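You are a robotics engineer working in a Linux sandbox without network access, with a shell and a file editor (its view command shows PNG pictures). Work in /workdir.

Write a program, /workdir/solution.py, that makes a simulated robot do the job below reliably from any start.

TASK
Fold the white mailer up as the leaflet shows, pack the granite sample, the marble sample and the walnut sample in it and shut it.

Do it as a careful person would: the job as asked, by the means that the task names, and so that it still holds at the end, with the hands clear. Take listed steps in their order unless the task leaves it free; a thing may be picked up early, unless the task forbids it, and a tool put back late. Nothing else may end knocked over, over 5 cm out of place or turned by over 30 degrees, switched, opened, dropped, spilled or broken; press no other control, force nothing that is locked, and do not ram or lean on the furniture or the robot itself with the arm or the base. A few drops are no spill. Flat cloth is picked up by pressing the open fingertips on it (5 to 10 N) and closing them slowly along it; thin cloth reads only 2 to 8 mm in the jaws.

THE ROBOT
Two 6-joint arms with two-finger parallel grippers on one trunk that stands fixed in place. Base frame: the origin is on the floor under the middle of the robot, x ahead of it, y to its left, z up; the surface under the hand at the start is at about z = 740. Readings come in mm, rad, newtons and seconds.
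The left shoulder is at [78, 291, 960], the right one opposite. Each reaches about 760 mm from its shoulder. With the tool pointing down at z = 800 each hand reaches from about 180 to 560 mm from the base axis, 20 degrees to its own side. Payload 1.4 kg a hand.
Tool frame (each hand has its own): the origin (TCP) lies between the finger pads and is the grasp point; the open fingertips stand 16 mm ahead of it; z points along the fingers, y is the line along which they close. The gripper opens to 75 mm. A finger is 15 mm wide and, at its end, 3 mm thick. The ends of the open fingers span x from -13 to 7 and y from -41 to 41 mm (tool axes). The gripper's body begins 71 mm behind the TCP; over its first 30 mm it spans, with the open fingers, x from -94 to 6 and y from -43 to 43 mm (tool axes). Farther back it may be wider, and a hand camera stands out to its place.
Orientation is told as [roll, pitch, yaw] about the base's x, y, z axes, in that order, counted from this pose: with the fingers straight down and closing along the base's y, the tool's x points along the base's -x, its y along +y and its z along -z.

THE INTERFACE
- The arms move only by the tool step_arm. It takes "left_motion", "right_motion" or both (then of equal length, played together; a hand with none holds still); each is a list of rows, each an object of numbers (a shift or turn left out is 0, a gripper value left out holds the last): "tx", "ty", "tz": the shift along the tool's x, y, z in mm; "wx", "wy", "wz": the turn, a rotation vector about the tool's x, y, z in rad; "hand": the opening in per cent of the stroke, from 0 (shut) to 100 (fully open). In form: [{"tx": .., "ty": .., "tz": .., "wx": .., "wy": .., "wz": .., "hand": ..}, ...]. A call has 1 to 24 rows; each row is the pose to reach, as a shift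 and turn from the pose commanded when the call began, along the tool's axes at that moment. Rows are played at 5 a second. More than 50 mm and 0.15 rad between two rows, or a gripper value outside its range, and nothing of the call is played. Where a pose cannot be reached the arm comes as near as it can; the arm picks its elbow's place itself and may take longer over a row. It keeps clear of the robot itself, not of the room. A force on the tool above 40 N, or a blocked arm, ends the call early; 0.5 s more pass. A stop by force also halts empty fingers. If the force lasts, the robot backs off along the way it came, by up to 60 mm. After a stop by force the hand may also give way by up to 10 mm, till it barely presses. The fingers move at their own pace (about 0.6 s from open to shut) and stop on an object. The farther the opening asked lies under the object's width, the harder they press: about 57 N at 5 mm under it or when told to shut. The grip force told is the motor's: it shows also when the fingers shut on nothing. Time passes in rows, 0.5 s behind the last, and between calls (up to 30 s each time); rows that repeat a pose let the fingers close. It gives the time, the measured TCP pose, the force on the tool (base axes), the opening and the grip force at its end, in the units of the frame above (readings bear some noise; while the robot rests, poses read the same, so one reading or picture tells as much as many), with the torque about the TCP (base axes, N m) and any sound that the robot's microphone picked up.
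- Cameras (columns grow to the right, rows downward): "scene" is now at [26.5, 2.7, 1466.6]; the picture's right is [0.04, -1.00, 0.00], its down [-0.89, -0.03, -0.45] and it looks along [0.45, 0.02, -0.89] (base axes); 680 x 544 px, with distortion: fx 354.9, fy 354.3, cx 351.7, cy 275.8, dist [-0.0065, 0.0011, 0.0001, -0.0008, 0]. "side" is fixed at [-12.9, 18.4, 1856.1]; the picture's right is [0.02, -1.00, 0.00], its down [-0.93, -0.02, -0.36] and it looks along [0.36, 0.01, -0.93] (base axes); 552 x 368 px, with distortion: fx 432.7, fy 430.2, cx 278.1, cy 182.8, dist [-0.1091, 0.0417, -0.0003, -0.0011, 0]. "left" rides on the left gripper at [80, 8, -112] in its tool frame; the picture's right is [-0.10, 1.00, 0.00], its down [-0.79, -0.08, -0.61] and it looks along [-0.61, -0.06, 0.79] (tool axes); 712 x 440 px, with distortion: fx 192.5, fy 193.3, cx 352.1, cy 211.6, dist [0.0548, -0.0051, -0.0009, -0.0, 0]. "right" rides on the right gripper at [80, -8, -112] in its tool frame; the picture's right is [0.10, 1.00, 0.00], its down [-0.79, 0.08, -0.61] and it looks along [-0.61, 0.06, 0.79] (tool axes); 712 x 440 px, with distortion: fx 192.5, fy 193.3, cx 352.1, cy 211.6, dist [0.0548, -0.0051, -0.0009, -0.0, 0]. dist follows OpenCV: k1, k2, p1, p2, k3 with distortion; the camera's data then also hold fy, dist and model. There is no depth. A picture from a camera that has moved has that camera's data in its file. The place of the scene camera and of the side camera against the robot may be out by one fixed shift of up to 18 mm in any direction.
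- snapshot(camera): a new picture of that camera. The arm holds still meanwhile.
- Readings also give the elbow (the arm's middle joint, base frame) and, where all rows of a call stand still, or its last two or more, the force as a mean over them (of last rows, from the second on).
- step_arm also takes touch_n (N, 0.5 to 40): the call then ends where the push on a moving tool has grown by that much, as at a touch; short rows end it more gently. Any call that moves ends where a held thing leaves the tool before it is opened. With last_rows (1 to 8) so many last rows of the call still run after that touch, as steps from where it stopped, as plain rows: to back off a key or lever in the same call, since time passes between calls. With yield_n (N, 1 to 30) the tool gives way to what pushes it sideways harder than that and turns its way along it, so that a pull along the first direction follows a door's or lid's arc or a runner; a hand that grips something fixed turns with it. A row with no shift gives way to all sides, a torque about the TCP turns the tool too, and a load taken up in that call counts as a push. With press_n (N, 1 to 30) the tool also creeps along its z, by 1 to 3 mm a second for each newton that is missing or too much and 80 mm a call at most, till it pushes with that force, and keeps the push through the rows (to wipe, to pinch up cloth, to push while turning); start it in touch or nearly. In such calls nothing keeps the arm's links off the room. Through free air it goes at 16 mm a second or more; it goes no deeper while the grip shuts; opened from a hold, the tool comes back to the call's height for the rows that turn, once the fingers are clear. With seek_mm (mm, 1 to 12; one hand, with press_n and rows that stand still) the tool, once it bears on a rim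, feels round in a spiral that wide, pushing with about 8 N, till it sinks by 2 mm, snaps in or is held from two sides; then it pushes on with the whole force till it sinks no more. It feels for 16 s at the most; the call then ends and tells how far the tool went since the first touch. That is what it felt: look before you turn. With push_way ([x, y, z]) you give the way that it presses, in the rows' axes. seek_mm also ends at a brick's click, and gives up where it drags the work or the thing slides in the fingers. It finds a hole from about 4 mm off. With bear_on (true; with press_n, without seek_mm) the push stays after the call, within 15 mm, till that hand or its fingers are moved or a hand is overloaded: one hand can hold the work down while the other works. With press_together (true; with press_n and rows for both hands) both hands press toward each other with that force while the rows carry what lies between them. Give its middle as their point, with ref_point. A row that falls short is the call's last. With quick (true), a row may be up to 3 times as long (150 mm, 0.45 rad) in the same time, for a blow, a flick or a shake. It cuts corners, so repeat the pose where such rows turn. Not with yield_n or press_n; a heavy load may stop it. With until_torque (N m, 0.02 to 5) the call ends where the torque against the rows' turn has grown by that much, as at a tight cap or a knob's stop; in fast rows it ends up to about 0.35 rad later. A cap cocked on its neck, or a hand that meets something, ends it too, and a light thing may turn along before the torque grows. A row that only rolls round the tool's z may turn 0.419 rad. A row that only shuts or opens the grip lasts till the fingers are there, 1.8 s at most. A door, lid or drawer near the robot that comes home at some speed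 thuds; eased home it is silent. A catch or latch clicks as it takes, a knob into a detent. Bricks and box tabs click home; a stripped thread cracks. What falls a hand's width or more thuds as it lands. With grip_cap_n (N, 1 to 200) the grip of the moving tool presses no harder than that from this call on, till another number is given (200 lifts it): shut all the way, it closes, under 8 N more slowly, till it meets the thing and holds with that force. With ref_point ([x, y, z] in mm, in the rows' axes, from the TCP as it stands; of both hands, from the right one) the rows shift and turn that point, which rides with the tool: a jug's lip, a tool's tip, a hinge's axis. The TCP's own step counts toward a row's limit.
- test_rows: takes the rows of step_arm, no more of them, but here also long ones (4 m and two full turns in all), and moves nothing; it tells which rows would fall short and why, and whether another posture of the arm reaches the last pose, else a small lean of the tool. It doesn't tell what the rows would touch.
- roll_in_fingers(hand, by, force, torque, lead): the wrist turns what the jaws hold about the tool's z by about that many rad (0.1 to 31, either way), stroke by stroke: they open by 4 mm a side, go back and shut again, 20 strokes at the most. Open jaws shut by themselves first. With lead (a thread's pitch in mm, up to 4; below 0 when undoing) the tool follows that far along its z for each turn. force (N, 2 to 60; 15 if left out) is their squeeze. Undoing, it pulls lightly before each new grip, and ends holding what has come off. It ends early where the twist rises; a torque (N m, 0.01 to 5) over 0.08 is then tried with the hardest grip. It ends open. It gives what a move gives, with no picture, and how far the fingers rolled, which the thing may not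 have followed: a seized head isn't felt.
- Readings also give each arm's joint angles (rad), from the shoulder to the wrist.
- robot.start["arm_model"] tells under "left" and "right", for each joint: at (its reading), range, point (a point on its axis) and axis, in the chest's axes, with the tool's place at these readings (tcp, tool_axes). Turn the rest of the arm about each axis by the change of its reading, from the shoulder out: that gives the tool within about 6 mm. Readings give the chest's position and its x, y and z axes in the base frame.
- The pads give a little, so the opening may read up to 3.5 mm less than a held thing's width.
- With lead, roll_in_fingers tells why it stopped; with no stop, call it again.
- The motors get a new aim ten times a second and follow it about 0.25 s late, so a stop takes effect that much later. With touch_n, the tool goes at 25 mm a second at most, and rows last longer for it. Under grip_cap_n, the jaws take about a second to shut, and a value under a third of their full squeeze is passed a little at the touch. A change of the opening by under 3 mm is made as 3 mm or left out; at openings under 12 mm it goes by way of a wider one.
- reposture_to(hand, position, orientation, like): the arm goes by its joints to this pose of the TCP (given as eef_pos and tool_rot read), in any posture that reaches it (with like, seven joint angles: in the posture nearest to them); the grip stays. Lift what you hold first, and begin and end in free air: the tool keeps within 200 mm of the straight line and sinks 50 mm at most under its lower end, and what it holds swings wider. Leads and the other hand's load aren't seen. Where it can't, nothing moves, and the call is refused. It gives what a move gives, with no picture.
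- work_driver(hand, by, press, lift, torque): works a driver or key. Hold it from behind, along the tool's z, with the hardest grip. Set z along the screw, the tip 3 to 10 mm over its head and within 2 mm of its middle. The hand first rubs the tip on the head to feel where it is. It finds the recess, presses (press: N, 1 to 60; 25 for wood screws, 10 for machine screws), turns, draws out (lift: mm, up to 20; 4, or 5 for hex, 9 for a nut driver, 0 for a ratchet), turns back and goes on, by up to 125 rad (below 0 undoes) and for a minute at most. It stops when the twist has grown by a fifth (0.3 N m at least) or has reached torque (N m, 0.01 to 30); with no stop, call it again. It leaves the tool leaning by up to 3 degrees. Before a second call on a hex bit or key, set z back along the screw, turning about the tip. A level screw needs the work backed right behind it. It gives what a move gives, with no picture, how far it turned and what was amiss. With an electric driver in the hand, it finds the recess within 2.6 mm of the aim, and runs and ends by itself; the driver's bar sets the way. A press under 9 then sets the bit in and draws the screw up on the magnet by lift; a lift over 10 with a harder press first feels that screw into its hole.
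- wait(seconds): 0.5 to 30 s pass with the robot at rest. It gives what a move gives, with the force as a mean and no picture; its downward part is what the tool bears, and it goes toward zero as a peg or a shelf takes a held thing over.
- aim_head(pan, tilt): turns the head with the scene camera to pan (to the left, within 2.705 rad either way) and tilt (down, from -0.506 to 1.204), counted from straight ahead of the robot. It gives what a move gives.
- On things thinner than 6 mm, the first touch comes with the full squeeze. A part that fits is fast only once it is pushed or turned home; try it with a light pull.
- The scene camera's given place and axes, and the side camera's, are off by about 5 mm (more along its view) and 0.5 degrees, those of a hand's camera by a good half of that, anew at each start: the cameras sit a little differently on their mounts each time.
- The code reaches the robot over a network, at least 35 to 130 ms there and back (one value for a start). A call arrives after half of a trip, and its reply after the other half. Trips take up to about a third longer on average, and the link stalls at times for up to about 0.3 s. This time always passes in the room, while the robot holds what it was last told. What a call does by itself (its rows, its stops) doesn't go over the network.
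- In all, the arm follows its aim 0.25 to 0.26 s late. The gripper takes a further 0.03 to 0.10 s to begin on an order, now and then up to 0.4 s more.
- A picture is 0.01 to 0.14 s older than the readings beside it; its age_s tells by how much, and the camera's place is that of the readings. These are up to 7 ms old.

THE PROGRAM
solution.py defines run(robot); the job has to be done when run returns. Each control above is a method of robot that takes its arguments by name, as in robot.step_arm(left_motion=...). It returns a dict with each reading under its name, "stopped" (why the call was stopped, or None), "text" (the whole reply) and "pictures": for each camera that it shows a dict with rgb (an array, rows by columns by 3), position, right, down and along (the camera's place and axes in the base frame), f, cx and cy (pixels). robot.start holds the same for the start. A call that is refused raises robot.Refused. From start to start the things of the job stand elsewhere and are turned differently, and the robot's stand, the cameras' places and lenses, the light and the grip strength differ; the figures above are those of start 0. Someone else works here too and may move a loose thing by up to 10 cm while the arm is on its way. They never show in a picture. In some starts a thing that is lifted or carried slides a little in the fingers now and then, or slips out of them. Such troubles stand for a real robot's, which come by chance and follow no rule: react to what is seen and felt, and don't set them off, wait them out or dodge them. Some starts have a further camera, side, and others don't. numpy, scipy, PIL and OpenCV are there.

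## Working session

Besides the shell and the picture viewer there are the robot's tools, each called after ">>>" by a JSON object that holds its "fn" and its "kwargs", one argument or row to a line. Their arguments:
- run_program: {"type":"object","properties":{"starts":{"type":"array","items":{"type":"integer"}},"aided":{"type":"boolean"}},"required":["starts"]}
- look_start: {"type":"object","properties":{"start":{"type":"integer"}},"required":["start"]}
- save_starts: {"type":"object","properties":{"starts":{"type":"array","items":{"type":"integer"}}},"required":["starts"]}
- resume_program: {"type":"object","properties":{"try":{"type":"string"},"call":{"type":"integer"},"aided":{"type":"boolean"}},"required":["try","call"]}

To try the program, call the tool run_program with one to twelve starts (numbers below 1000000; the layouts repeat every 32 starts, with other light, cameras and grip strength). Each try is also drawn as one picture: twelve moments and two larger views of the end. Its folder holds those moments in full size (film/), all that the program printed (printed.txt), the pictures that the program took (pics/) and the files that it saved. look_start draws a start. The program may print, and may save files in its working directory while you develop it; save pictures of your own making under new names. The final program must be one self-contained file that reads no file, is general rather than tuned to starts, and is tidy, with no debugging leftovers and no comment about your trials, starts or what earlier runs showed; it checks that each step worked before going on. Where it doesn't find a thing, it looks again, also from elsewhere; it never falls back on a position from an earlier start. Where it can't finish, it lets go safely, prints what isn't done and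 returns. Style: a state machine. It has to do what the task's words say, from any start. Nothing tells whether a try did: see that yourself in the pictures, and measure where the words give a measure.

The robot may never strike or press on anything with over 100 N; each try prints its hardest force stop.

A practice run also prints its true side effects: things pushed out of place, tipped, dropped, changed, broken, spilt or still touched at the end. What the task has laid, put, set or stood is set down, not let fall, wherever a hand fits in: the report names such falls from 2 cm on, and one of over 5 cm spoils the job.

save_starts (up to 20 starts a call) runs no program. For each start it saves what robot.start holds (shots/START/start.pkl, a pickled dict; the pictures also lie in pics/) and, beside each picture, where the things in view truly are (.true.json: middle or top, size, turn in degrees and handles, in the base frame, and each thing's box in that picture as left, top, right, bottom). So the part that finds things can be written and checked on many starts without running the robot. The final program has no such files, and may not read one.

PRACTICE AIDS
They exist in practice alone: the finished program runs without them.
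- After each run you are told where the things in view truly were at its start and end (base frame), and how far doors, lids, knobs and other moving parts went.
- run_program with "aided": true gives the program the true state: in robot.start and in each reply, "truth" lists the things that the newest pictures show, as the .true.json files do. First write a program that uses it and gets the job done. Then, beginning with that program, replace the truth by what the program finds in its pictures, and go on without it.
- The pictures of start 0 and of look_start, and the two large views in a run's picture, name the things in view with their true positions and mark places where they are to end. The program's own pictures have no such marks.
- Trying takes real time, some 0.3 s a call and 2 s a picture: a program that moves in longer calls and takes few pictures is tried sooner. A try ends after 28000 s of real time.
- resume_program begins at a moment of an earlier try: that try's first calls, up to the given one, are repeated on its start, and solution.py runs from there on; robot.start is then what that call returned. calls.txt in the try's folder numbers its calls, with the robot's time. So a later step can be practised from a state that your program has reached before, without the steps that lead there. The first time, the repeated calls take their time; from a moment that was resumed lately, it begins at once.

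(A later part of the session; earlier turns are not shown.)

```bash
cd /workdir/dev; cat lib/h_job.py lib/x_dev.py; cat V.py sc.py sl.py | head -150
```

```text
# ---------------------------------------------------------------- the job

# Poses (place, pointing, camera, in a hand's axes) like those of the work, from which the arms are calibrated.
CALIBRATION_POSES = [((235, -50, 130), (-0.3, 0.15, -1), (1, -0.7, 0)), ((70, -15, 80), HOLDING, OUTWARD),
                     ((240, -10, 65), (-0.19, 0, -1), FORWARD), ((70, 130, 80), (-0.3, 0.3, -1), (1, -0.7, 0)),
                     ((175, 100, 70), (-0.9, 0.05, -0.44), FORWARD), ((105, -12, 70), (0, 0.5, -1), FORWARD),
                     ((160, -40, 65), *ear_pose(15)), ((50, 18, 70), (-0.55, 0, -1), FORWARD),
                     ((200, 10, 100), (-0.87, 0.4, -0.58), (-0.5, -0.87, 0)), ((80, -115, 65), (-0.3, 0.25, -1), OUTWARD)]


class Job:
    """What is known of the bench, the mailer and the samples, and the looks that keep it up to date."""

    def __init__(self, robot):
        self.rig, self.calibration = Rig(robot), Calibration()
        self.left, self.right = self.hands = [Hand(self, arm) for arm in self.rig.arms]
        self.station = Mailer(382, -10, -90)
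        self.mailer = self.bench = None
        self.samples, self.packed = {}, {}
        self.tries, self.clicks, self.finished = Counter(), Counter(), set()

    def fold(self, name):
        return self.mailer.folds[name]

    def expect(self, folds):
        self.mailer.folds.update(folds)

    def missing(self):
        return [kind for kind in SAMPLES if kind not in self.samples and kind not in self.packed]

    def in_place(self, tolerance):
        return self.mailer.distance_from(self.station) < tolerance or self.fold("lid") > 75

    def stand_back(self):
        self.rig.swing(*[(hand.arm, hand.aside()) for hand in self.hands])

    def stand_wide(self):
        self.rig.swing(*[(arm, Step(vec(215, 430 * arm.side, 915), tool_axes(-EZ, (-1, 0.3 * arm.side, 0))))
                         for arm in self.rig.arms])

    def pictures(self, arms):
        return [self.rig.picture()] + [self.rig.picture(arm) for arm in arms]

    def look(self, doubts, arms=None):
        """Measures the mailer's place and folds; searches for it if it is not where it was."""
        pictures = self.pictures(self.rig.arms if arms is None else arms)
        seen = self.mailer.changed()
        best = track(pictures, seen, doubts), seen
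        if best[0] < 0.7:
            for seen in search_mailer(pictures[0], self.mailer, self.mailer.pose[2] + np.arange(-72, 73, 4))[:3]:
                best = max(best, (track(pictures, seen, doubts), seen), key=lambda pair: pair[0])
        if best[0] < 0.5:
            raise Trouble("the mailer is not seen")
        self.mailer = best[1]
        for hand in self.hands:
            if side_done(self, hand.end):
                self.expect(locked_folds(hand.end))

    def review(self, doubts):
        """Looks at what has come of a step, and again from farther off if the mailer is not made out."""
        try:
            self.look(doubts, None if "calibrate" in self.finished else [])
        except Trouble:
            self.stand_wide()
            self.look(doubts, [])
            self.stand_back()
        self.station = choose_station(self.bench, self.mailer)

    def confirm(self, *arms):
        """Checks that the mailer is still where the hands are making for."""
        seen = self.mailer.changed()
        share = track(self.pictures(arms), seen, [])
        if share < 0.5 or seen.distance_from(self.mailer) > 8:
            raise Trouble("the mailer has moved")
        if arms:
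            self.mailer.pose = seen.pose

    def survey(self, again):
        """Finds the flat blank and maps the bench."""
        self.stand_wide()
        self.rig.take(self.rig.robot.aim_head(pan=(0.0, 0.15, -0.15)[again % 3], tilt=1.1))
        picture = self.rig.picture()
        for blank in search_mailer(picture, self.station, range(-180, 180, 4))[:4]:
            if track([picture], blank, []) > 0.6:
                self.mailer, self.bench = Mailer(*blank.pose), Bench(picture, blank)
                return

    def calibrate(self, count):
        blank, before = Mailer(*self.mailer.pose), len(self.calibration.sightings)
        poses = CALIBRATION_POSES[:count]
        self.calibration.add(self.rig.picture(), blank)
        for pair in zip(poses, poses[1:] + poses[:1]):
            self.rig.swing(*[(hand.arm, hand.step(*pose, mailer=Mailer(382, -10, -90)))
                             for hand, pose in zip(self.hands, pair)])
            for arm in self.rig.arms:
                self.calibration.add(self.rig.picture(arm), blank)
        self.stand_back()
        seen = blank.changed()
        still = track([self.rig.picture()], seen, []) > 0.6 and seen.distance_from(blank) < 5
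        if not still or len(self.calibration.sightings) < before + count:
            self.calibration.forget(blank)
            raise Trouble("the blank was not seen well enough")
        self.mailer = seen

    def find_samples(self, again):
        """Looks for the missing samples from one place after another."""
        for stand in (self.stand_wide, self.stand_back)[::-1 if again % 2 else 1]:
            stand()
            pictures = self.pictures(self.rig.arms)
            for kind in self.missing():
                sample = search_sample(pictures, self.mailer, self.bench, kind)
                if sample and (np.abs(self.mailer.local(sample.p)[:2]) < (100, 60)).all():
                    self.packed[kind] = self.mailer.local(sample.p) + 3 * EZ
                elif sample:
                    self.samples[kind] = sample
            if not self.missing():
                break
        self.stand_back()

    def let_go(self):
        """Sets down what is held, and brings both hands out to their places beside the mailer."""
        rig = self.rig
        for arm in sorted(rig.arms, key=lambda arm: -arm.aim.push[2]):
            if rig.carrying and 39 < arm.gap < 48 and arm.aim.grip == 0:
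                with suppress(Trouble):
                    rig.move((arm, lifted(arm.aim, TABLE + 5 - arm.aim.p[2])), speed=5, touch_n=10)
            now = arm.pose()._replace(grip=min(arm.gap + 10, 75))
            back = now.p - 40 * now.R[:, 2]
            up = vec(*back[:2], max(back[2], TABLE + 100))
            out = vec(up[0], arm.side * max(arm.side * (up[1] - self.station.pose[1]), 220) + self.station.pose[1], up[2])
            rig.carrying = False
            for place in (now.p, now.p, back, up, out):
                with suppress(Trouble):
                    rig.move((arm, arm.leaned(now._replace(p=place))), speed=15, grip_cap_n=200)
            with suppress(rig.robot.Refused):
                rig.anchor(arm)
        self.stand_back()


# ---------------------------------------------------------------- the state machine

# A state: its action (job, earlier tries), whether its goal holds (job, degrees of slack), the folds that have to be
# measured after it, and how often it may be tried.
State = namedtuple("State", "act holds doubts tries", defaults=((), 5))


def folded(job, slack, wanted):
    return all(job.fold(name) >= angle - slack for name, angle in wanted.items())


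def ears_begun(job):
    return any(job.fold(name) > 45 for name in NAMES if "ear" in name)


def ears_of(wall, low, high):
    return [doubt(f"{end} {wall} ear", low, high) for end in ("left", "right")]


def ears_state(end):
    ears = f"{end} front ear", f"{end} back ear"
    return State(lambda job, again: fold_ears(getattr(job, end), again),
                 lambda job, slack: folded(job, slack, dict.fromkeys(ears, EAR_WANTED)) or side_done(job, end + " "),
                 [doubt("front", 65, 110), doubt("back", 65, 100)] + [doubt(ear, -60, 120) for ear in ears])


def side_state(end):
    return State(lambda job, again: roll_side(getattr(job, end), again), lambda job, slack: side_done(job, end + " "),
                 [(side_folds(end + " ", 0), side_folds(end + " ", 90))])


def packing_state(kind):
    return State(lambda job, again: pack_sample(job, kind, again), lambda job, slack: kind in job.packed, tries=8)


def wing_state(end):
    return State(lambda job, again: fold_wing(getattr(job, end), again),
                 lambda job, slack: folded(job, slack, {end + " wing": 89}) or job.fold("lid") > 75,
                 [doubt("lid", -20, 10), doubt(end + " wing", -10, 115)])


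STATES = {
    "survey": State(Job.survey, lambda job, slack: job.mailer is not None),
    "calibrate": State(lambda job, again: job.calibrate(6), lambda job, slack: "calibrate" in job.finished),
    "find samples": State(Job.find_samples, lambda job, slack: not job.missing(), tries=12),
    "clear bench": State(clear_bench, lambda job, slack: slack > 18 or side_done(job, "right ")
                         or not samples_in_the_way(job), tries=12),
    "bring mailer": State(drag_mailer, lambda job, slack: job.in_place(45), tries=12),
    "place mailer": State(drag_mailer, lambda job, slack: job.in_place(11 + slack), tries=10),
    "refine calibration": State(lambda job, again: job.calibrate(10),
                                lambda job, slack: "refine calibration" in job.finished),
    "front wall": State(fold_front_wall, lambda job, slack: folded(job, slack, {"front": 88}) or ears_begun(job),
                        [doubt("front", 0, 110)] + ears_of("front", -75, 10)),
    "lift lid": State(lift_lid, lambda job, slack: job.fold("back") > 25,
                      [doubt("back", 0, 70), doubt("right wing", 0, 60)]),
    "back wall": State(fold_back_wall, lambda job, slack: folded(job, slack, {"back": 87}) or ears_begun(job),
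                       [doubt("back", 40, 105)] + ears_of("back", -75, 10)),
    "left ears": ears_state("left"),
    "right ears": ears_state("right"),
    "square walls": State(square_walls, lambda job, slack: side_done(job, "left ")
                          or "square walls" in job.finished and folded(job, slack, {"front": 87, "back": 87}),
                          [doubt("front", 70, 105), doubt("back", 70, 100)]),
    "left side": side_state("left"),
    "flatten wing": State(flatten_wing, lambda job, slack: job.fold("right wing") < 12 + slack
                          or side_done(job, "right "), [doubt("right wing", -25, 50)]),
    "right side": side_state("right"),
    **{"pack " + kind: packing_state(kind) for kind in SAMPLES},
    "tuck flap": State(fold_tuck_flap, lambda job, slack: folded(job, slack, {"tuck": 55}),
                       [doubt("lid", -20, 10), doubt("tuck", -10, 90)]),
    "left wing": wing_state("left"),
    "right wing": wing_state("right"),
    "shut lid": State(shut_lid, lambda job, slack: job.fold("lid") > 81, [doubt("lid", -10, 92)]),
}


def next_state(job, last):
    """The first state whose goal does not hold. Goals are eased for states that are past or often tried."""
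    order = list(STATES)
    for name, state in STATES.items():
        slack = 2 * max(job.tries[name] - 1, 0) + 3 * (order.index(name) < order.index(last))
        if not state.holds(job, slack):
            return name
    return None


def perform(job, name):
    """Carries out a state's action, lets go if it goes wrong, and looks at what came of it."""
    state, errors = STATES[name], (Trouble, job.rig.robot.Refused)
    job.tries[name] += 1
    try:
        state.act(job, job.tries[name] - 1)
        job.finished.add(name)
    except errors as trouble:
        print(f"{name}: {trouble}")
        job.let_go()
    if job.mailer:
        job.review(state.doubts)


def run(robot):
    job, name = Job(robot), "survey"
    try:
        while name and job.tries[name] < STATES[name].tries:
            perform(job, name)
            name = next_state(job, name)
    except (Trouble, robot.Refused) as trouble:
        print(f"{name}: {trouble}")
    if name:
        print("Not done:", ", ".join(list(STATES)[list(STATES).index(name):]))


import base64, sys, pickle, time, zlib, traceback
np.set_printoptions(precision=1,suppress=True,linewidth=200)
TN={'front wall':'front','back wall':'back','lid':'lid','tuck flap':'tuck'}
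for e in('left ','right '): TN.update({e+'front ear':e+'front ear',e+'back ear':e+'back ear',e+'outer wall':e+'outer',e+'wall top':e+'top',e+'inner wall':e+'inner',e+'lid wing':e+'wing'})
def short(n): return ''.join(w[0] for w in n.split()) if ' ' in n else n
RESUME=None; STOP=None; PICS=[]; SAVES={}; D=type('D',(),dict(n=0,truth={},job=None,clock=0,t0=time.time()))
def say(*a):
    with open('log.txt','a') as f: print(f'[{D.n}]',*a,file=f)
class Proxy:
    def __init__(s,r,start): s.r=r; s.start=start; s.Refused=r.Refused
    def __getattr__(s,k):
        def call(**kw):
            D.n+=1; r=getattr(s.r,k)(**kw); D.clock=r.get('clock',D.clock)
            if k=='snapshot': D.truth.update({t['name']:t for t in r.get('truth') or []})
            else:
                extra=[l for l in r['text'].split('\n') if l.strip() and (':' not in l or not l.startswith(('left_','right_','left joints','right joints','clock','chest','head','stops so')))]
                if extra: say('   !',k,str(extra)[:230])
                TRACE.append((D.n,k,{x:r.get(x) for x in r if x.startswith(('left_','right_'))},[(a.aim,a.trim) for a in D.job.rig.arms]))
                if PEEK and D.n>=PEEK[0] and k=='step_arm': peek(r)
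            return r
        return call
TRACE=[]; PEEK=None
def peek(r):
    job=D.job; job.rig.take(r); D.truth={}; f=sys._getframe(); where=''
    while f:
        if f.f_code.co_name not in('peek','call','play','move','swing','<listcomp>') and not where: where=f'{f.f_code.co_name}:{f.f_lineno}'
        f=f.f_back
    for c in PEEK[1]: job.rig.picture(getattr(job.rig,c,None))
    h=getattr(job,PEEK[2]); T={TN[k[13:]]:t['now'] for k,t in D.truth.items() if k[13:] in TN}; c=D.truth.get('white mailer')
    say('     ',where,h.place,(h.arm.force@h.axes).round().astype(int),f'g{h.arm.gap:.0f}',*[f'{short(k)}={v:.0f}' for k,v in T.items() if short(k) in PEEK[3].split()],c['centre'][:2]+[c['yaw']] if c else '')
def plain(v):
    if isinstance(v,Mailer): return ('M',v.pose.tolist(),{k:float(x) for k,x in v.folds.items()})
    if isinstance(v,Step): return ('St',[plain(x) for x in v])
    if isinstance(v,Sample): return ('Sa',v.p.tolist(),float(v.yaw))
    if isinstance(v,np.ndarray): return ('A',v.tolist())
    if isinstance(v,dict): return {k:plain(x) for k,x in v.items()}
    if isinstance(v,(list,tuple)): return ('L',[plain(x) for x in v])
    return v.item() if isinstance(v,np.generic) else v
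def rich(v):
    if isinstance(v,dict): return {k:rich(x) for k,x in v.items()}
    if not isinstance(v,tuple): return v
    return {'M':lambda:Mailer(*v[1],v[2]),'St':lambda:Step(*map(rich,v[1])),'Sa':lambda:Sample(vec(*v[1]),v[2]),'A':lambda:np.array(v[1]),'L':lambda:[rich(x) for x in v[1]]}[v[0]]()
def state_of(job,bench=True):
    r=job.rig
    return plain(dict(mailer=job.mailer,station=job.station,samples=job.samples,packed=job.packed,clicks=dict(job.clicks),tries=dict(job.tries),finished=list(job.finished),head=r.head_terms,
        reply={k:v for k,v in r.reply.items() if k not in('pictures','truth')},arms=[dict(terms=a.terms,trim=a.trim,command=a.command,aim=a.aim) for a in r.arms],
        bench=(job.bench.front,np.minimum(job.bench.distances,250).astype(np.uint8).tobytes()) if job.bench and bench else None))
def restore(job,s):
    for k in('mailer','station','samples','packed'): setattr(job,k,s[k])
    job.clicks=Counter(s.get('clicks',{})); job.tries=Counter(s['tries']); job.finished=set(s['finished']); job.rig.head_terms[:]=s['head']; job.rig.take(s['reply'])
    for a,d in zip(job.rig.arms,s['arms']): a.terms[:]=d['terms']; a.trim=d['trim']; a.command=tuple(d['command']); a.aim=d['aim']
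    if s['bench']: job.bench=Bench.__new__(Bench); job.bench.front=s['bench'][0]; job.bench.distances=np.frombuffer(s['bench'][1],np.uint8).reshape(len(MAP_X),-1).astype(np.float32)
def _picture(self,arm=None):
    cam=arm.name if arm else 'scene'; c=self.robot.snapshot(camera=cam)['pictures'][cam]; d=dict(c)
    d['png']=cv2.imencode('.jpg',d.pop('rgb')[:,:,::-1],[cv2.IMWRITE_JPEG_QUALITY,96,cv2.IMWRITE_JPEG_SAMPLING_FACTOR,cv2.IMWRITE_JPEG_SAMPLING_FACTOR_444])[1]
    PICS.append(dict(cam=cam,pic=d,n=D.n,state=state_of(D.job,False),truth=dict(D.truth))); return Picture(c,self,arm)
def report(job):
    m=job.mailer
    if m is None: return ''
    T={TN[k[13:]]:t['now'] for k,t in D.truth.items() if k[13:] in TN and 'now' in t}; c=D.truth.get('white mailer')
    s=f"{m.pose}"+(f"/{vec(*c['centre'][:2],c['yaw'])}" if c else '')
    for k,v in m.folds.items():
        t=T.get(k,v)
        if max(abs(v),abs(t))>3 and not(k.split()[-1] in('outer','top','inner','ear') and abs(v-90)<3.5 and abs(t-90)<3.5): s+=f' {short(k)}={v:.0f}'+(f'/{t:.0f}' if k in T else '')
    return s
def samples_text(job):
    s=''
    for k in SAMPLES:
        t=D.truth.get(k+' sample'); e=job.samples.get(k)
        s+=f' {k[:3]}='+(f'{vec(*e.p[:2],e.yaw).round()}' if e else f'in{job.packed[k][:2].round()}' if k in job.packed else '?')+(f"/{vec(*t['centre'],(t['yaw']+90)%180).round()}" if t else '')
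    return s
def save():
    pickle.dump(dict(pics=PICS,saves=SAVES,trace=[plain(t) for t in TRACE]),open('log.pkl','wb'))
def instrument():
    global perform,track,locate_sample
    Rig.picture=_picture; _perform,_track,_locate,_let=perform,track,locate_sample,Job.let_go
    def perform(job,name):
        SAVES[D.n]=name,state_of(job)
        if name==STOP: raise Trouble('STOP')
        say('>>>',name,job.tries[name] or '',f't={D.clock:.0f} real={time.time()-D.t0:.0f}')
        try: _perform(job,name)
        finally: save()
        say('   =',report(job),samples_text(job) if name.split()[0] in('find','clear','pack') else '')
    def track(pictures,mailer,doubts):
        old=mailer.changed(); share=_track(pictures,mailer,doubts); d=mailer.distance_from(old)
        if share<.8 or d>3: say(f'   track {len(pictures)} share {share:.2f} moved {d:.1f}',mailer.pose)
        return share
    def locate_sample(pictures,mailer,kind,near,reach=30):
        s,sure=_locate(pictures,mailer,kind,near,reach); t=D.truth.get(kind+' sample')
        if reach!=30: say('   locate',kind,vec(*s.p[:2],s.yaw),f'{sure:.2f}',vec(*t['centre'],(t['yaw']+90)%180) if t else '')
        return s,sure
    def let_go(job):
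        say('   TROUBLE',traceback.format_exc().strip().split('\n')[-1],[l.split(', in ')[-1]+l.split(',')[1][5:] for l in traceback.format_exc().split('\n') if ', in ' in l][2:5]); _let(job)
    Job.let_go=let_go
def run(robot):
    instrument(); name='survey'; s=None
    if RESUME: D.n,name,s=pickle.loads(zlib.decompress(base64.b64decode(RESUME))); s=rich(s)
    job=D.job=Job(Proxy(robot,s['reply'] if s else robot.start))
    if s: restore(job,s)
    try:
        if 'begin' in globals(): name=begin(job,name)
        while name and job.tries[name]<STATES[name].tries:
            perform(job,name); name=next_state(job,name)
    except (Trouble,robot.Refused) as t: say('END',t)
    except Exception: say(traceback.format_exc())
    SAVES[D.n]=name,state_of(job); save(); say('FINISHED' if not name else 'STOPPED at '+name,f't={D.clock:.0f} real={time.time()-D.t0:.0f}'); print('end',name,dict(job.tries-Counter(list(STATES))))
# helpers for looking at dev logs
exec(open('/workdir/dev/L.py').read())
src=open('/workdir/dev/lib/x_dev.py').read(); exec(src[src.index('def plain'):src.index('def _picture')])
np.set_printoptions(precision=1,suppress=True,linewidth=200)
_L={}
def load(run):
    if run not in _L: _L[run]=pickle.load(open(glob.glob(f'/workdir/runs/{run}*')[0]+'/log.pkl','rb')) if '_start' not in run else pickle.load(open(f'/workdir/runs/{run}/log.pkl','rb'))
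    return _L[run]
def job_at(run,n):
    """job, picture, truth of picture call n"""
    L=load(run); e=next(e for e in L['pics'] if e['n']>=n); s=rich(e['state']); job=Job(Rob(s['reply'])); restore(job,s)
    k=[k for k in L['saves'] if k<=e['n']]
    b=rich(L['saves'][max(k)][1])['bench'] if k else None
    if b: restore(job,s|dict(bench=b))
    d=dict(e['pic']); d['rgb']=cv2.imdecode(d['png'],1)[:,:,::-1]
    return job,Picture(d,job.rig,getattr(job.rig,e['cam'],None)),e['truth']
def trace(run,a,b,arms='lr',base=False):
    L=load(run)
    for t in L['trace']:
        if a<=t[1][0]<=b:
            n,k,r,aims=rich(t); job=job_at(run,max([e['n'] for e in L['pics'] if e['n']<=n] or [n]))[0]; job.rig.take(r); out=f'{n}'
            nxt=[rich(u)[3] for u in L['trace'] if u[1][0]>n][:1] or [aims]
            for h,(aim,trim) in zip(job.hands,nxt[0]):
                if h.arm.name[0] in arms:
                    A,o=(np.eye(3),vec(0,0,740)) if base else (h.axes,job.mailer.origin)
                    out+=f' {h.arm.name[0]} aim{(aim.p-o)@A} at{(h.arm.pose().p-o)@A} F{(h.arm.force@A).round().astype(int)} g{h.arm.gap:.0f}'
            print(out)
def crop(p,im,centre,w,h,sc):
    c=(p.project(centre)*sc).astype(int); im=cv2.copyMakeBorder(im,h,h,w,w,0); return im[c[1]+h//2:c[1]+h//2+h,c[0]+w//2:c[0]+w//2+w]
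def view(run,ns,w=400,h=300,sc=2,cols=3,edges=True,at=(0,20,40)):
    ims=[]
    for n in ns:
        job,p,T=job_at(run,n); s=sc*(1 if p.arm else 1.6)
        im=draw(p,job.mailer,s) if edges else cv2.resize(p.rgb[:,:,::-1],None,fx=s,fy=s,interpolation=cv2.INTER_CUBIC)
        ims.append(crop(p,im,job.mailer.at(*at),w,h,s)); cv2.putText(ims[-1],str(n),(3,14),0,.5,(0,0,255))
    sheet(ims,cols)
# sc.py RUN...: all scoops in the logs
exec(open('/workdir/dev/V.py').read())
def scoops(run):
    L=load(run); T=[rich(t) for t in L['trace']]; saves=sorted(L['saves'])
    for i in range(3,len(T)-6):
        for k in(0,1):
            a=T[i+1][3][k][0]   # aim after call i
            if a is not None and abs(a.grip-28)<.1 and abs(a.push[2]+7)<.01 and np.abs(a.push[:2]).max()<.01:
                n=T[i][0]; name=L['saves'][max(s for s in saves if s<n)][0]
                job=job_at(run,max(e['n'] for e in L['pics'] if e['n']<=n))[0]; h=job.hands[k]; out=f'{run[-7:]} {n} {name[:6]}'
                ax=1 if 'front' in name else 0; sg=-1 if ax else 1; a0=(a.p-job.mailer.origin)@h.axes
                if abs(np.linalg.norm(T[i+2][3][k][0].push[:2])-7)<.01 and ax: continue
                for j in range(0,4):
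                    job.rig.take(T[i+j][2]); p=h.place; F=h.arm.force@h.axes
                    out+=f' | {sg*(p-a0)[ax]+6:5.1f} {(p-a0)[2]:5.1f} F{sg*F[ax]:3.0f} {F[2]:3.0f}'
                print(out)
for r in sys.argv[1:]:
    for d in sorted(glob.glob(f'/workdir/runs/{r}*/log.pkl')): scoops(d.split('/')[-2])
# sl.py RUN: short summary of dev logs
import sys,glob,re
for d in sorted(glob.glob(f'/workdir/runs/{sys.argv[1]}_*'),key=lambda d:int(d.split('start')[1])):
    try: L=open(d+'/log.txt').read().split('\n')
    except OSError: print(d,'no log'); continue
    out=[]
    for l in L:
        m=re.match(r'\[(\d+)\] >>> (.*?) (\d*) t=',l)
        if m and m[3]: out.append(f'{m[2]}#{m[3]}@{m[1]}')
        elif 'TROUBLE' in l: out.append('T'+re.sub(r'\s+TROUBLE.*?(Trouble|Refused):','',l.split(" ['")[0])[:75]+str(re.findall(r"'(\w+ \d+)'",l)[:2]).replace("'",''))
        elif 'heard' in l: out.append(l.split(']')[0]+']'+re.search(r"heard: ([^']*)",l)[1])
        elif re.search('END|FINISHED|STOPPED|Error',l): out.append(l[:90])
    print(d.split('_')[1],'|',' | '.join(out)[:int(sys.argv[2]) if len(sys.argv)>2 else 900])
```

```bash
cd /workdir/dev; cat lib/g_carry.py lib/e_bench.py
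```

```text
# ---------------------------------------------------------------- sliding things over the bench

PIVOT = vec(0, 60, 0)
OUTLINE = EDGE_PLACE[EDGE_CUT][::4] * [1, 1, 0]
CORNER_SPOTS = [(X, Y, 3.5) for X, Y in both_halves([(92, -112), (150, -95), (227, -42), (227, 42), (150, 95),
                                                     (138, 200), (72, 286)])]


def driven(way, force):
    """The steps of a way, pressing down and pulling against the bench's friction."""
    return [step._replace(push=force * (0.55 * unit(after.p - before.p) - EZ))
            for before, step, after in zip(way[:1] + way, way, way[1:] + way[-1:])]


def slide(rig, ways, force):
    """Presses fingertips on a thing and draws it along. Each arm's way is a list of steps on the thing's top."""
    heights = dict.fromkeys(ways, 0.0)

    def pressed(arm, step):
        return lifted(step, heights[arm])._replace(push=-force * EZ)

    rig.move(*[(arm, lifted(way[0], 8)) for arm, way in ways.items()], speed=15)
    rig.settle(*ways, tolerance=1.5)
    for _ in range(4):
        rig.move(*[(arm, pressed(arm, way[0])) for arm, way in ways.items()], speed=4)
        errors = {arm: arm.pose().p[2] - arm.aim.p[2] for arm in ways}
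        heights = {arm: heights[arm] + errors[arm] for arm in ways}
        if max(map(abs, errors.values())) < 1:
            break
    rig.move(*[(arm, [lifted(step, heights[arm]) for step in driven(way, force)]) for arm, way in ways.items()],
             speed=50)
    rig.settle(*ways, tolerance=3)
    rig.move(*[(arm, [pressed(arm, way[-1]), lifted(way[-1], heights[arm] + 3), lifted(way[-1], 55)])
               for arm, way in ways.items()], speed=15)


def outline(mailer):
    """Points round the part of the mailer that lies on the bench."""
    turns, shifts = mailer.frames()
    panels = EDGE_PANEL[EDGE_CUT][::4]
    return np.einsum("nij,nj->ni", turns[panels], OUTLINE) + shifts[panels]


def choose_station(bench, mailer):
    """Where the mailer is worked on: lid away from the robot, with bench under the finger that lifts the front wall."""
    x = max(382, bench.front + (143 if mailer.folds["front"] < 45 else 78))
    places = [Mailer(x, y, -90) for y in range(-10, -71, -5)]
    return max(places, key=lambda place: min(bench.room(outline(place)).min(), 25) + place.pose[1] / 10)


def stations_between(corners, spacing):
    """Poses (x, y of the pivot, yaw) along straight legs through the corners."""
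    poses = [corners[0]]
    for a, b in zip(corners, corners[1:]):
        count = math.ceil((np.linalg.norm((b - a)[:2]) + 2 * abs(b - a)[2]) / spacing)
        poses += [a + (b - a) * k / count for k in range(1, count + 1)]
    return np.array(poses)


def swept(poses, points):
    """Base-frame places of points (from the pivot, in the mailer's axes) at each of these poses."""
    turned = np.exp(1j * np.radians(poses[:, 2:])) * (points[:, 0] + 1j * points[:, 1])
    return np.stack([turned.real + poses[:, :1], turned.imag + poses[:, 1:2]], -1)


def plan_route(job):
    """The mailer's poses on its way to the station, turning where there is room for it."""
    mailer, bench = job.mailer, job.bench
    start, goal = (vec(*place.at(*PIVOT)[:2], place.pose[2]) for place in (mailer, job.station))
    points, spin = mailer.local(outline(mailer)) - PIVOT, wrap(goal[2] - start[2])
    samples = vec(*[sample.p[:2] for sample in job.samples.values()]).reshape(-1, 2)

    def cost(corners):
        poses = stations_between(corners, 30)
        rim = swept(poses, points)
        middle = swept(poses, vec(0, 15, 0)[None] - PIVOT)[:, 0]
        harm = (3 * np.maximum(20 - bench.room(rim).min(1), 0) + np.maximum(170 - rim[..., 0].min(1), 0)
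                + np.maximum(max(bench.front + 100, 320) - middle[:, 0], 0) + np.maximum(middle[:, 0] - 500, 0) / 2)
        in_the_way = cdist(samples, rim.reshape(-1, 2)).min(1) < 65
        return harm.sum() + 10 * len(poses) + 25 * in_the_way.sum() + 20 * len(corners)

    routes = []
    for end in (start[2] + spin, start[2] + spin - math.copysign(360, spin))[:1 + (abs(spin) > 110)]:
        routes.append([start, vec(*goal[:2], end)])
        for x in range(400, 561, 20) if abs(spin) > 10 else ():
            for y in range(-220, 101, 20):
                routes += [[start, vec(x, y, start[2]), vec(x, y, end), vec(*goal[:2], end)],
                           [start, vec(x, y, (start[2] + end) / 2), vec(*goal[:2], end)]]
    return [Mailer(*(pose[:2] - (turn(EZ, pose[2]) @ PIVOT)[:2]), pose[2], mailer.folds)
            for pose in stations_between(min(routes, key=cost), 8)]


def drag_ways(job, route):
    """For each arm, the steps of a fingertip that rides on the mailer, as far as can be from the other's; or None."""
    def way(arm, spot, places):
        axes = tool_axes((0.1, -0.35 * arm.side, -1), (-0.4, arm.side, 0))
        return [arm.leaned(Step(place.at(*spot), axes), 55) for place in places]

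    def usable(arm, steps):
        return all(step.p[0] > job.bench.front + 12 and math.dist(step.p, arm.base) < 570
                   and arm.reaches(step) and arm.reaches(lifted(step, 55)) for step in steps + driven(steps, 8))

    keys, options = [route[round(k)] for k in np.linspace(0, len(route) - 1, 5)], []
    for arm in job.rig.arms:
        if max(job.fold("front"), job.fold("back")) < 15:
            spots = CORNER_SPOTS
        elif job.fold(arm.name + " outer") > 30:
            spots = [(-105 * arm.side, -15, 68)]
        else:
            spots = [(-X * arm.side, Y, 5) for X in (229, 160) for Y in (-30, 30)]
        options.append([spot for spot in spots if usable(arm, way(arm, spot, keys))])
    pairs = [(left, right) for left in options[0] for right in options[1]
             if min((place.at(*left) - place.at(*right))[1] for place in keys) > 190]
    if pairs:
        pair = max(pairs, key=lambda spots: math.dist(*spots))
        return {arm: way(arm, spot, route) for arm, spot in zip(job.rig.arms, pair)}


def drag_mailer(job, again):
    """Draws the mailer along its route with both hands, as far as they can go without letting go."""
    route = plan_route(job)
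    spins = np.abs([place.pose[2] - route[0].pose[2] for place in route])
    route = route[:(spins <= spins[-1] / math.ceil(spins[-1] / 70 + 1e-6) + 1).sum()]
    while not (ways := drag_ways(job, route)):
        if len(route) < 4:
            raise Trouble("the mailer is out of reach")
        route = route[:len(route) * 2 // 3]
    job.rig.swing(*[(arm, lifted(way[0], 55)) for arm, way in ways.items()])
    job.confirm()
    slide(job.rig, ways, 7 + min(again, 6) / 2)
    job.mailer = route[-1]
    job.stand_back()


# ---------------------------------------------------------------- samples

# Areas (X from, to, Y from, to, in the mailer's axes) where the hands work close over the bench.
WORK_AREAS = (-300, 300, -150, 110), (-190, 190, 110, 320), (0, 290, 170, 310)
SLOTS = dict(zip(SAMPLES, (-51, 0, 51)))


def arm_for(job, sample):
    return job.rig.left if sample.p[1] > job.mailer.pose[1] else job.rig.right


def sample_grip(sample, end, grip, height=0.0):
    """The fingers across a sample, leaning toward one end of it, where the camera is."""
    along = end * vec(cosd(sample.yaw), sind(sample.yaw), 0)
    return Step(sample.p + along * 8 + EZ * (8 + height), tool_axes(-along * sind(25) - EZ * cosd(25), along), grip)


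def end_to_grip(arm, sample):
    """The end from which the arm can take the sample, or None."""
    ends = [end for end in (1, -1)
            if all(arm.reaches(sample_grip(sample, end, 0, height), 0.15) for height in (0, 50))]
    return max(ends, key=lambda end: joint_room(arm.solve(sample_grip(sample, end, 0))), default=None)


def free_room(job, route, points):
    """How far points on the bench are from the mailer's route and from where the hands will work."""
    room = cdist(points[:, :2], np.vstack([outline(place) for place in route[::3] + route[-1:]])[:, :2]).min(1) - 15
    for x in {job.station.pose[0], max(382, job.bench.front + 78)}:
        X, Y, _ = Mailer(x, *job.station.pose[1:]).local(points).T
        for left, right, near, far in WORK_AREAS:
            room = np.minimum(room, np.maximum.reduce([left - X, X - right, near - Y, Y - far]))
    return room


def samples_in_the_way(job):
    route = plan_route(job)
    return [kind for kind, sample in job.samples.items()
            if free_room(job, route, sample.p + SAMPLE_CORNERS @ turn(EZ, sample.yaw).T).min() < 0]


def parking_place(job, kind, route):
    """A free place, well within reach, that the sample can be drawn to in a straight line; and how good it is."""
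    sample, bench = job.samples[kind], job.bench
    arm = arm_for(job, sample)
    places = table_grid(np.arange(350, 600, 10.0), np.arange(200, 471, 10.0) * arm.side).reshape(-1, 3)
    ways = sample.p + (places - sample.p) * np.linspace(0.15, 1, 10)[:, None, None]
    others = vec(job.mailer.origin, *[other.p for name, other in job.samples.items() if name != kind])
    reach = np.linalg.norm(places - arm.base, axis=1)
    lacks = [60 - free_room(job, route, places), 70 - bench.room(ways).min(0), bench.front + 60 - places[:, 0],
             105 - cdist(places, others).min(1), reach - 450,
             75 - cdist(ways.reshape(-1, 3), others).min(1).reshape(10, -1).min(0),
             45 - cdist(ways.reshape(-1, 3), outline(job.mailer)).min(1).reshape(10, -1).min(0)]
    cost = np.maximum(lacks, 0).sum(0) + np.linalg.norm(places - sample.p, axis=1) / 20
    return places[cost.argmin()], cost.min()


def approach(job, arm, kind, hover):
    """Brings the hand over a sample, and looks at it from there till it lies where it is thought to."""
    for _ in range(3):
        before = job.samples[kind]
        job.rig.swing((arm, hover(before)))
        sample, sure = locate_sample([job.rig.picture(arm)], job.mailer, kind, before.p, 36)
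        if sure < 0.35:
            break
        job.samples[kind] = sample
        if np.linalg.norm(sample.p - before.p) < 5 and abs(wrap(2 * (sample.yaw - before.yaw))) < 20:
            return sample
    del job.samples[kind]
    raise Trouble(f"the {kind} sample is not where it was")


def draw_sample(job, kind, place):
    """Draws a sample to a place with the fingertips on its top."""
    arm = arm_for(job, job.samples[kind])

    def way_from(sample):
        line = np.linspace(sample.p, place, math.ceil(np.linalg.norm(place - sample.p) / 8) + 2) + 19 * EZ
        for roll in (0, 45, -45, 90, -90, 110, -110):
            upright = [Step(p, tool_axes(-EZ, turn(EZ, roll) @ (arm.base - p))) for p in line]
            way = [arm.leaned(step, 55) for step in driven(upright, 8)]
            free = [step._replace(push=np.zeros(3)) for step in way]
            in_view = (free[0].p + free[0].R @ vec(80, 0, -128))[0] > 340 - 0.8 * sample.p[0]
            ends = [free[0], lifted(free[0], 55), lifted(free[-1], 55)]
            if in_view and all(arm.reaches(step, 0.03) for step in way + ends):
                return free
        raise Trouble(f"the {kind} sample is out of reach")

    sample = approach(job, arm, kind, lambda seen: lifted(way_from(seen)[0], 55))
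    slide(job.rig, {arm: way_from(sample)}, 8)
    job.samples[kind] = sample._replace(p=place)
    job.samples[kind], sure = locate_sample([job.rig.picture(arm)], job.mailer, kind, place, 50)
    if sure < 0.35:
        del job.samples[kind]


def clear_bench(job, again):
    """Draws one of the samples out of the way."""
    route = plan_route(job)
    choices = {kind: parking_place(job, kind, route) for kind in samples_in_the_way(job)}
    kind = min(choices, key=lambda name: choices[name][1])
    draw_sample(job, kind, choices[kind][0])
    job.stand_back()


def pack_sample(job, kind, again):
    """Sets a sample down in its third of the box; one that can't be gripped where it lies is drawn nearer first."""
    rig, arm = job.rig, arm_for(job, job.samples[kind])
    end = end_to_grip(arm, job.samples[kind])
    if end is None:
        draw_sample(job, kind, parking_place(job, kind, [job.mailer])[0])
        return job.stand_back()
    facing = sample_grip(job.samples[kind], end, 0).R[:, 0]

    def taking(sample, grip, height=0.0):
        return sample_grip(sample, np.sign(facing @ turn(EZ, sample.yaw) @ EX), grip, height)

    def setting(X, Y, grip, height=0.0):
        return sample_grip(Sample(job.mailer.at(X, Y, 3), job.mailer.pose[2] + 90), -1, grip, height)

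    sample = approach(job, arm, kind, lambda seen: taking(seen, 75, 50))
    rig.move((arm, taking(sample, 68, 18)), speed=12)
    rig.settle(arm)
    rig.move((arm, taking(sample, 68)), speed=6)
    rig.settle(arm)
    rig.move((arm, [taking(sample, 0)] * 5), grip_cap_n=200)
    del job.samples[kind]
    if not 39 < arm.gap < 48:
        raise Trouble(f"the {kind} sample is not in the fingers")
    rig.carrying, slot, beside = True, SLOTS[kind], -220 * arm.side
    rig.move((arm, taking(sample, 0, 42)), speed=12)
    rig.swing((arm, setting(beside, -15, 0, 42)))
    rig.move((arm, [setting(beside, -15, 0, 85), setting(slot, -10, 0, 85)]), speed=18)
    job.confirm()
    rig.move((arm, [setting(slot, 4, 0, 70), setting(slot, 4, 0, 26)]), speed=12)
    rig.settle(arm)
    rig.move((arm, [setting(slot, 4, 0), setting(slot, 4, 0)._replace(push=-4 * EZ)]), speed=4)
    if not 39 < arm.gap < 48:
        raise Trouble(f"the {kind} sample has left the fingers")
    rig.carrying = False
    rig.move((arm, [setting(slot, 4, 52)] * 3 + [setting(slot, 4, 52, 25), setting(slot, -10, 52, 80)]), speed=10)
    if locate_sample([rig.picture(arm), rig.picture()], job.mailer, kind, job.mailer.at(slot, 4, 3), 20)[1] > 0.25:
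        job.packed[kind] = vec(slot, 4, 3)
    rig.move((arm, setting(beside, -15, 52, 90)))
    job.stand_back()


# ---------------------------------------------------------------- the bench and the samples

SAMPLES = "granite", "marble", "walnut"
SAMPLE_CORNERS = vec(*[(x, y, z) for x in (-40, 40) for y in (-22, 22) for z in (0, 18)])
CELL = 5.0
MAP_X, MAP_Y = np.arange(50, 1000, CELL), np.arange(-750, 750, CELL)


def ramp(values, low, high):
    return np.clip((values - low) / (high - low), 0, 1).astype(np.float32)


def covered(picture, mailer, grid, margin, within=np.inf):
    """Which points of a grid are in line with the mailer (or, within 1, behind it), with a margin of so many cells."""
    depth = card_depth(mailer.frames(), picture.place, grid.reshape(-1, 3)).min(0).reshape(grid.shape[:2])
    return cv2.dilate((depth < within).astype(np.uint8), np.ones((2 * margin + 1,) * 2)) > 0


def tints(picture, mailer, grid):
    """How much darker, bluer and greener than the bench's wood a picture is at the points of a grid."""
    middle = table_grid(np.arange(320, 620, 12.0), np.arange(-480, 480, 12.0))
    bare = picture.shows(middle) & ~covered(picture, mailer, middle, 1)
    wood = np.median(picture.from_above(picture.logs, middle)[bare if bare.sum() > 20 else ...].reshape(-1, 3), axis=0)
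    red, green, blue = np.moveaxis(picture.from_above(picture.logs, grid) - wood, -1, 0)
    return -green, blue - red, green - red


class Bench:
    """The bench's front edge, and how far each place on it is from the leaflet and from its other edges."""

    def __init__(self, picture, mailer):
        grid = table_grid(MAP_X, MAP_Y)
        dark, blue, _ = tints(picture, mailer, grid)
        seen = picture.shows(grid) & ~covered(picture, mailer, grid, 3)
        wood = (blue < 0.16) & (dark < 0.55)
        middle = seen & (np.abs(grid[..., 1]) < 450)
        share = (middle & wood & (dark < 0.4)).sum(1) / np.maximum(middle.sum(1), 1)
        self.front = MAP_X[np.argmax(np.cumsum((0.5 - share) * (MAP_X < 420)))] + CELL / 2
        other = (seen & ~wood & (grid[..., 0] > self.front + 10)).astype(np.uint8)
        other = cv2.morphologyEx(cv2.medianBlur(other, 3), cv2.MORPH_OPEN, np.ones((13, 13)))
        self.distances = cv2.distanceTransform(1 - other, cv2.DIST_L2, 5) * CELL

    def room(self, points):
        cells = np.clip((points[..., :2] - [MAP_X[0], MAP_Y[0]]) / CELL + 0.5, 0, vec(*self.distances.shape) - 1)
        return self.distances[cells[..., 0].astype(int), cells[..., 1].astype(int)]


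# A sample's middle, on the surface that it lies on, and the way (degrees) of its long side.
Sample = namedtuple("Sample", "p yaw")


def sample_looks(picture, mailer, grid, kind):
    """How much each point of a grid looks like that sample, how much like any thing, and whether it is seen."""
    dark, blue, green = tints(picture, mailer, grid)
    if kind == "marble":
        own = ramp(green, 0.14, 0.24)
    elif kind == "walnut":
        own = ramp(blue / 3 - green, 0.02, 0.05) * ramp(dark, -0.1, 0.15) * ramp(blue, 0.42, 0.3)
    else:
        grain = cv2.GaussianBlur(np.abs(picture.bright - cv2.medianBlur(picture.bright, 5)), (0, 0), 1.5)
        own = ramp(picture.from_above(grain, grid), 0.008, 0.03) * ramp(blue, 0.08, 0.18) * ramp(green, 0.22, 0.16)
    thing = np.where(covered(picture, mailer, grid, 1), np.maximum(own, ramp(dark, 0.5, 0.9)),
                     np.maximum.reduce([own, ramp(dark, 0.2, 0.7), ramp(blue, 0.06, 0.24)]))
    steep = np.linalg.norm(grid - picture.place, axis=-1) < 2.2 * (picture.place[2] - TABLE)
    return own, thing, (steep & picture.shows(grid) & ~covered(picture, mailer, grid, 0, 1)).astype(np.float32)


def sample_shape(picture, sample, cell, size):
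    """The sample as a picture shows it, in a square grid at half its height."""
    corners = SAMPLE_CORNERS @ turn(EZ, sample.yaw).T + sample.p
    rays = corners - picture.place
    flat = picture.place + rays * ((sample.p[2] + 9 - picture.place[2]) / rays[:, 2:]) - sample.p
    shape = np.zeros((size, size), np.uint8)
    outline = cv2.convexHull(((flat[:, 1::-1] / cell + size // 2) * 16).astype(np.int32))
    return cv2.fillConvexPoly(shape, outline, 1, shift=4).astype(np.float32)


def locate_sample(pictures, mailer, kind, near, reach=30):
    """The sample of that kind within reach of a place, and how sure that is (0 to 1)."""
    cell, half = 2.0, 32
    offsets = np.arange(-half - reach // 2, half + reach // 2 + 1) * cell
    grid = table_grid(near[0] + offsets, near[1] + offsets, near[2] + 9)
    looks = [sample_looks(picture, mailer, grid, kind) for picture in pictures]
    best = -np.inf, None, 0.0
    for yaw in range(0, 180, 4):
        score = own_sum = seen_sum = 0
        for picture, (own, thing, seen) in zip(pictures, looks):
            shape = sample_shape(picture, Sample(near, yaw), cell, 2 * half + 1)
            rim = cv2.dilate(shape, np.ones((9, 9))) - shape
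            score += cv2.matchTemplate((own / 2 + thing - 0.45) * seen, shape - rim, cv2.TM_CCORR)
            own_sum += cv2.matchTemplate(own * seen, shape - rim, cv2.TM_CCORR) / shape.sum()
            seen_sum += cv2.matchTemplate(seen, shape, cv2.TM_CCORR) / shape.sum()
        i, j = np.unravel_index(score.argmax(), score.shape)
        if score[i, j] > best[0]:
            found = Sample(vec(*grid[i + half, j + half, :2], near[2]), yaw)
            best = score[i, j], found, own_sum[i, j] / max(seen_sum[i, j], 0.8)
    return best[1:]


def search_sample(pictures, mailer, bench, kind):
    """The sample of that kind, wherever on the bench the pictures show it, or None."""
    grid = table_grid(MAP_X, MAP_Y, TABLE + 9)
    total, count = 0, 0
    for picture in pictures:
        own, _, seen = sample_looks(picture, mailer, grid, kind)
        total, count = total + own * seen, count + seen
    own = total / np.maximum(count, 1)
    score = cv2.GaussianBlur(own, (0, 0), 3) - cv2.GaussianBlur(own, (0, 0), 9)
    beyond = grid[..., 0] - bench.front
    score *= (beyond > 15 - 40 * (bench.front < 210)) & (beyond < 600) & (np.abs(grid[..., 1]) < 560)
    score *= bench.room(grid) > 0
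    tried = []
    for _ in range(3):
        i, j = np.unravel_index(score.argmax(), score.shape)
        tried.append(locate_sample(pictures, mailer, kind, vec(MAP_X[i], MAP_Y[j], TABLE)))
        score *= np.linalg.norm(grid - grid[i, j], axis=-1) > 50
    sample, sure = max(tried, key=lambda pair: pair[1])
    return sample if sure > 0.38 else None
```

```bash
cd /workdir/dev; python3 sc.py 052 055 2>&1 | grep front; python3 sl.py 055 1200
```

```text
_start0 117 front  |   7.4   0.2 F  1  10 |   1.1  -0.1 F 11  17 |  -6.2   1.7 F 10   0 | -10.2  22.9 F 14  -2
_start4 122 front  |   6.9  -0.5 F  1  12 |   1.8  -0.5 F 14  24 |  -5.1   1.6 F 11   3 |  -8.6  21.3 F 12  -4
_start0 140 front  |   7.6   0.9 F  0  16 |   2.1   0.7 F 16  23 |  -5.7   2.9 F 11   1 | -54.1  41.5 F -1  -2
_start0 183 front  |   7.4   0.8 F  2  14 |   2.0   0.6 F 17  19 |  -0.6   2.2 F  2   2 |  -5.0   3.1 F  0   2
_start0 212 front  |   7.0   0.6 F  2  16 |   1.6   0.4 F 18  24 |  -6.8   2.5 F 16   4 | -10.5  23.8 F 12  -3
_start1 170 front  |   6.7   0.3 F  2  10 |   1.5  -0.1 F 13  20 |  -6.2   2.3 F 11   2 | -57.8  41.0 F  1  -2
_start1 213 front  |   6.4   0.3 F -0  14 |   1.0  -0.2 F 14  19 |  -2.0   1.3 F -1   1 |  -6.7   2.5 F  1   1
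_start1 242 front  |   6.7   0.5 F -2   9 |   0.2  -0.0 F 17  21 |  -7.4   3.3 F 16   1 | -61.6  44.6 F  0  -1
_start1 287 front  |   7.0   0.4 F -0  11 |   0.8  -0.1 F 14  20 |  -8.3   3.0 F 15   0 | -12.3  24.1 F 12  -2
start13 248 front  |   6.5   0.6 F  1  11 |   0.5   0.1 F 17  22 |  -5.3   1.9 F 12   4 | -57.4  41.4 F -0  -2
start13 292 front  |   6.3   0.7 F -1  10 |  -4.5   0.8 F 17  19 |  -5.5   2.5 F 16  -1 | -59.6  43.2 F -1  -2
start13 337 front  |   6.6   0.1 F  0  14 |   0.7  -0.1 F 19  28 |  -5.4   2.2 F 17   4 | -63.3  44.6 F -1  -1
start13 381 front  |   6.0   0.2 F  2  14 |   0.6  -0.1 F 18  25 |  -5.7   2.2 F 10   3 | -63.7  44.1 F -1  -0
start13 424 front  |   6.7   0.5 F -1  12 |  -4.1   0.9 F 17  16 |  -5.8   2.7 F 16   1 | -63.6  45.2 F -0  -2
start15 176 front  |   6.8   0.1 F  1  12 |   1.3  -0.4 F 16  20 |  -7.3   2.1 F 11   2 | -54.7  40.6 F  0  -2
start15 219 front  |   6.7  -0.1 F  2  12 |   1.3  -0.7 F 17  25 |  -6.9   2.1 F 11   6 | -53.6  37.5 F  0  -3
start15 260 front  |   6.7  -0.2 F  1  11 |   1.0  -0.4 F 18  23 |  -8.0   2.1 F 15   4 | -59.0  42.0 F  1  -0
start15 301 front  |   7.1   0.1 F -1  10 |   1.5  -0.4 F 18  25 |  -8.4   2.5 F 13   2 | -12.9  24.1 F 14  -1
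start20 128 front  |   7.6   0.4 F -1  14 |   1.9  -0.1 F 17  23 |  -7.6   2.8 F 10   3 | -60.2  44.1 F  3   0
start20 170 front  |   8.1   0.6 F -1  12 |   1.9  -0.0 F 17  22 |  -7.1   2.8 F 15   2 | -10.8  24.2 F 12  -2
_start6 198 front  |   6.5   1.2 F -2   9 |   1.8   1.1 F 12  16 |  -4.4   2.9 F 16   1 |  -8.1  24.1 F 13  -4
_start9 190 front  |   8.5   0.5 F -0  11 |   2.1   0.4 F 13  18 |  -7.5   3.5 F 16  -0 | -55.8  42.8 F  0  -1
_start9 235 front  |   8.6   0.4 F  2  12 |   2.6   0.1 F 17  23 |  -9.8   3.6 F 15   1 | -60.3  44.4 F -1  -1
_start9 283 front  |   7.2   0.4 F  1  12 |   1.3   0.0 F 18  24 |  -8.5   4.0 F 18   2 | -12.3  23.3 F 13  -2
start0 | T[41] the marble sample is not where it was[draw_sample 1728, approach 1709] | find samples#1@57 | front wall#1@172 | T[185] a move ended early: stopped in row 4 (left hand): the force on the to[scoop 1061, engage 1056] | front wall#2@201 | place mailer#1@297 | T[446] a move ended early: stopped in row 5 (right hand): the force on the t[roll_side 1379, lock_side 1355] | place mailer#2@462 | square walls#1@477 | left side#1@499 | [517]click, click | place mailer#3@529 | [591]click, click | T[609] the granite sample is not where it was[pack_sample 1760, approach 1709] | find samples#2@625 | pack granite#1@633 | [791] FINISHED t=1402 real=2374
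start1 | bring mailer#1@52 | bring mailer#2@65 | bring mailer#3@80 | place mailer#1@110 | front wall#1@202 | T[215] a move ended early: stopped in row 3 (left hand): the force on the to[scoop 1061, engage 1056] | front wall#2@231 | front wall#3@276 | bring mailer#4@323 | place mailer#2@335 | place mailer#3@446 | T[543] a move ended early: stopped in row 5 (right hand): the force on the t[roll_side 1379, lock_side 1355] | left side#1@559 | [578]click, click | T[644] the side wall slipped off the finger[roll_side 1375, raise_flat_side 1327] | right side#1@660 | [693]click, click | T[712] a move ended early: stopped in row 3 (left hand): the force on the to[pack_sample 1763, move 287] | pack granite#1@728 | [882] FINISHED t=1614 real=2732
start6 | bring mailer#1@66 | bring mailer#2@80 | bring mailer#3@96 | T[103] a move ended early: stopped in row 10 (right hand): the force on the [slide 1536, move 287] | bring mailer#4@119 | place mailer#1@232 | place mailer#2@244 | [443]click, click | place mailer#3@456 | T[516] a move ended early: stopped in row 5 (left hand): the force on the to[roll_side 1379, lock_side 1355] | [517]click, click | right side#1@532 | right side#2@570 | T[632] the marble sample is not where it was[pack_sample 1750, draw_sample 1728] | find samples#1@649 | pack marble#1@657 | T[660] the left hand can't reach [635. 278. 798.][pack_sample 1760, approach 1701] | pack marble#2@677 | T[680] the marble sample is not where it was[pack_sample 1750, draw_sample 1728] | find samples#2@697 | place mailer#4@705 | pack marble#3@720 | pack marble#4@733 | [873] FINISHED t=1528 real=2507
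start9 | clear bench#1@48 | clear bench#2@61 | T[86] a move ended early: stopped in row 8 (left hand): the force on the too[slide 1536, move 287] | bring mailer#1@102 | bring mailer#2@115 | front wall#1@224 | front wall#2@270 | clear bench#3@316 | bring mailer#3@328 | place mailer#1@340 | place mailer#2@460 | [556]click, click | place mailer#3@586 | T[641] the side wall slipped off the finger[roll_side 1375, raise_flat_side 1327] | right side#1@657 | [687]click, click | T[729] the marble sample is not where it was[pack_sample 1760, approach 1709] | find samples#1@745 | pack marble#1@757 | T[759] the marble sample is not where it was[pack_sample 1760, approach 1709] | find samples#2@775 | pack marble#2@783 | T[785] the marble sample is not where it was[pack_sample 1760, approach 1709] | find samples#3@801 | pack marble#3@813 | T[815] the marble sample is not where it was[pack_sample 1760, approach 1709] | find samples#4@831 | pack marble#4@839 | T[841] the marble sample is not where it was[pack_sample 1760, approach 1709] | find samples#5@857 | pack marble#5@869 | T[871] the marble sample is not where it was[pack_sample 1760, approach 1709] | find samples#6@887 | pack marble#6@895 | T[897] t
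start13 | bring mailer#1@64 | bring mailer#2@82 | bring mailer#3@97 | bring mailer#4@112 | bring mailer#5@127 | bring mailer#6@141 | place mailer#1@170 | place mailer#2@184 | front wall#1@281 | front wall#2@326 | front wall#3@370 | front wall#4@414 | place mailer#3@457 | [470] STOPPED at front wall t=769 real=1195
start15 | bring mailer#1@68 | bring mailer#2@85 | bring mailer#3@102 | front wall#1@208 | front wall#2@250 | front wall#3@291 | place mailer#1@437 | [534]click, click | T[601] the side wall slipped off the finger[roll_side 1375, raise_flat_side 1327] | right side#1@617 | T[646] a move ended early: stopped in row 5 (left hand): the force on the to[roll_side 1379, lock_side 1355] | right side#2@662 | [680]click, click | T[707] a move ended early: stopped in row 1 (left hand): the force on the to[pack_sample 1765, move 287] | pack granite#1@723 | T[750] the marble sample is not where it was[pack_sample 1760, approach 1709] | find samples#1@766 | pack marble#1@778 | pack walnut#1@821 | [927] FINISHED t=1662 real=2837
start20 | bring mailer#1@53 | front wall#1@160 | bring mailer#2@203 | place mailer#1@215 | place mailer#2@327 | right ears#1@371 | [445]click, click | T[509] the side wall slipped off the finger[roll_side 1375, raise_flat_side 1327] | right side#1@525 | [553]click, click | T[578] the granite sample is not in the fingers[pack_sample 1768] | find samples#1@594 | pack granite#1@602 | pack walnut#1@669 | T[680] a move ended early: stopped in row 1 (right hand): the held thing lef[pack_sample 1772, move 287] | find samples#2@696 | pack walnut#2@704 | [808] FINISHED t=1464 real=2473
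start21 | find samples#1@42 | find samples#2@54 | find samples#3@66 | find samples#4@78 | find samples#5@90 | find samples#6@102 | find samples#7@114 | find samples#8@126 | find samples#9@138 | find samples#10@150 | find samples#11@162 | [174] STOPPED at find samples t=159 real=296
```

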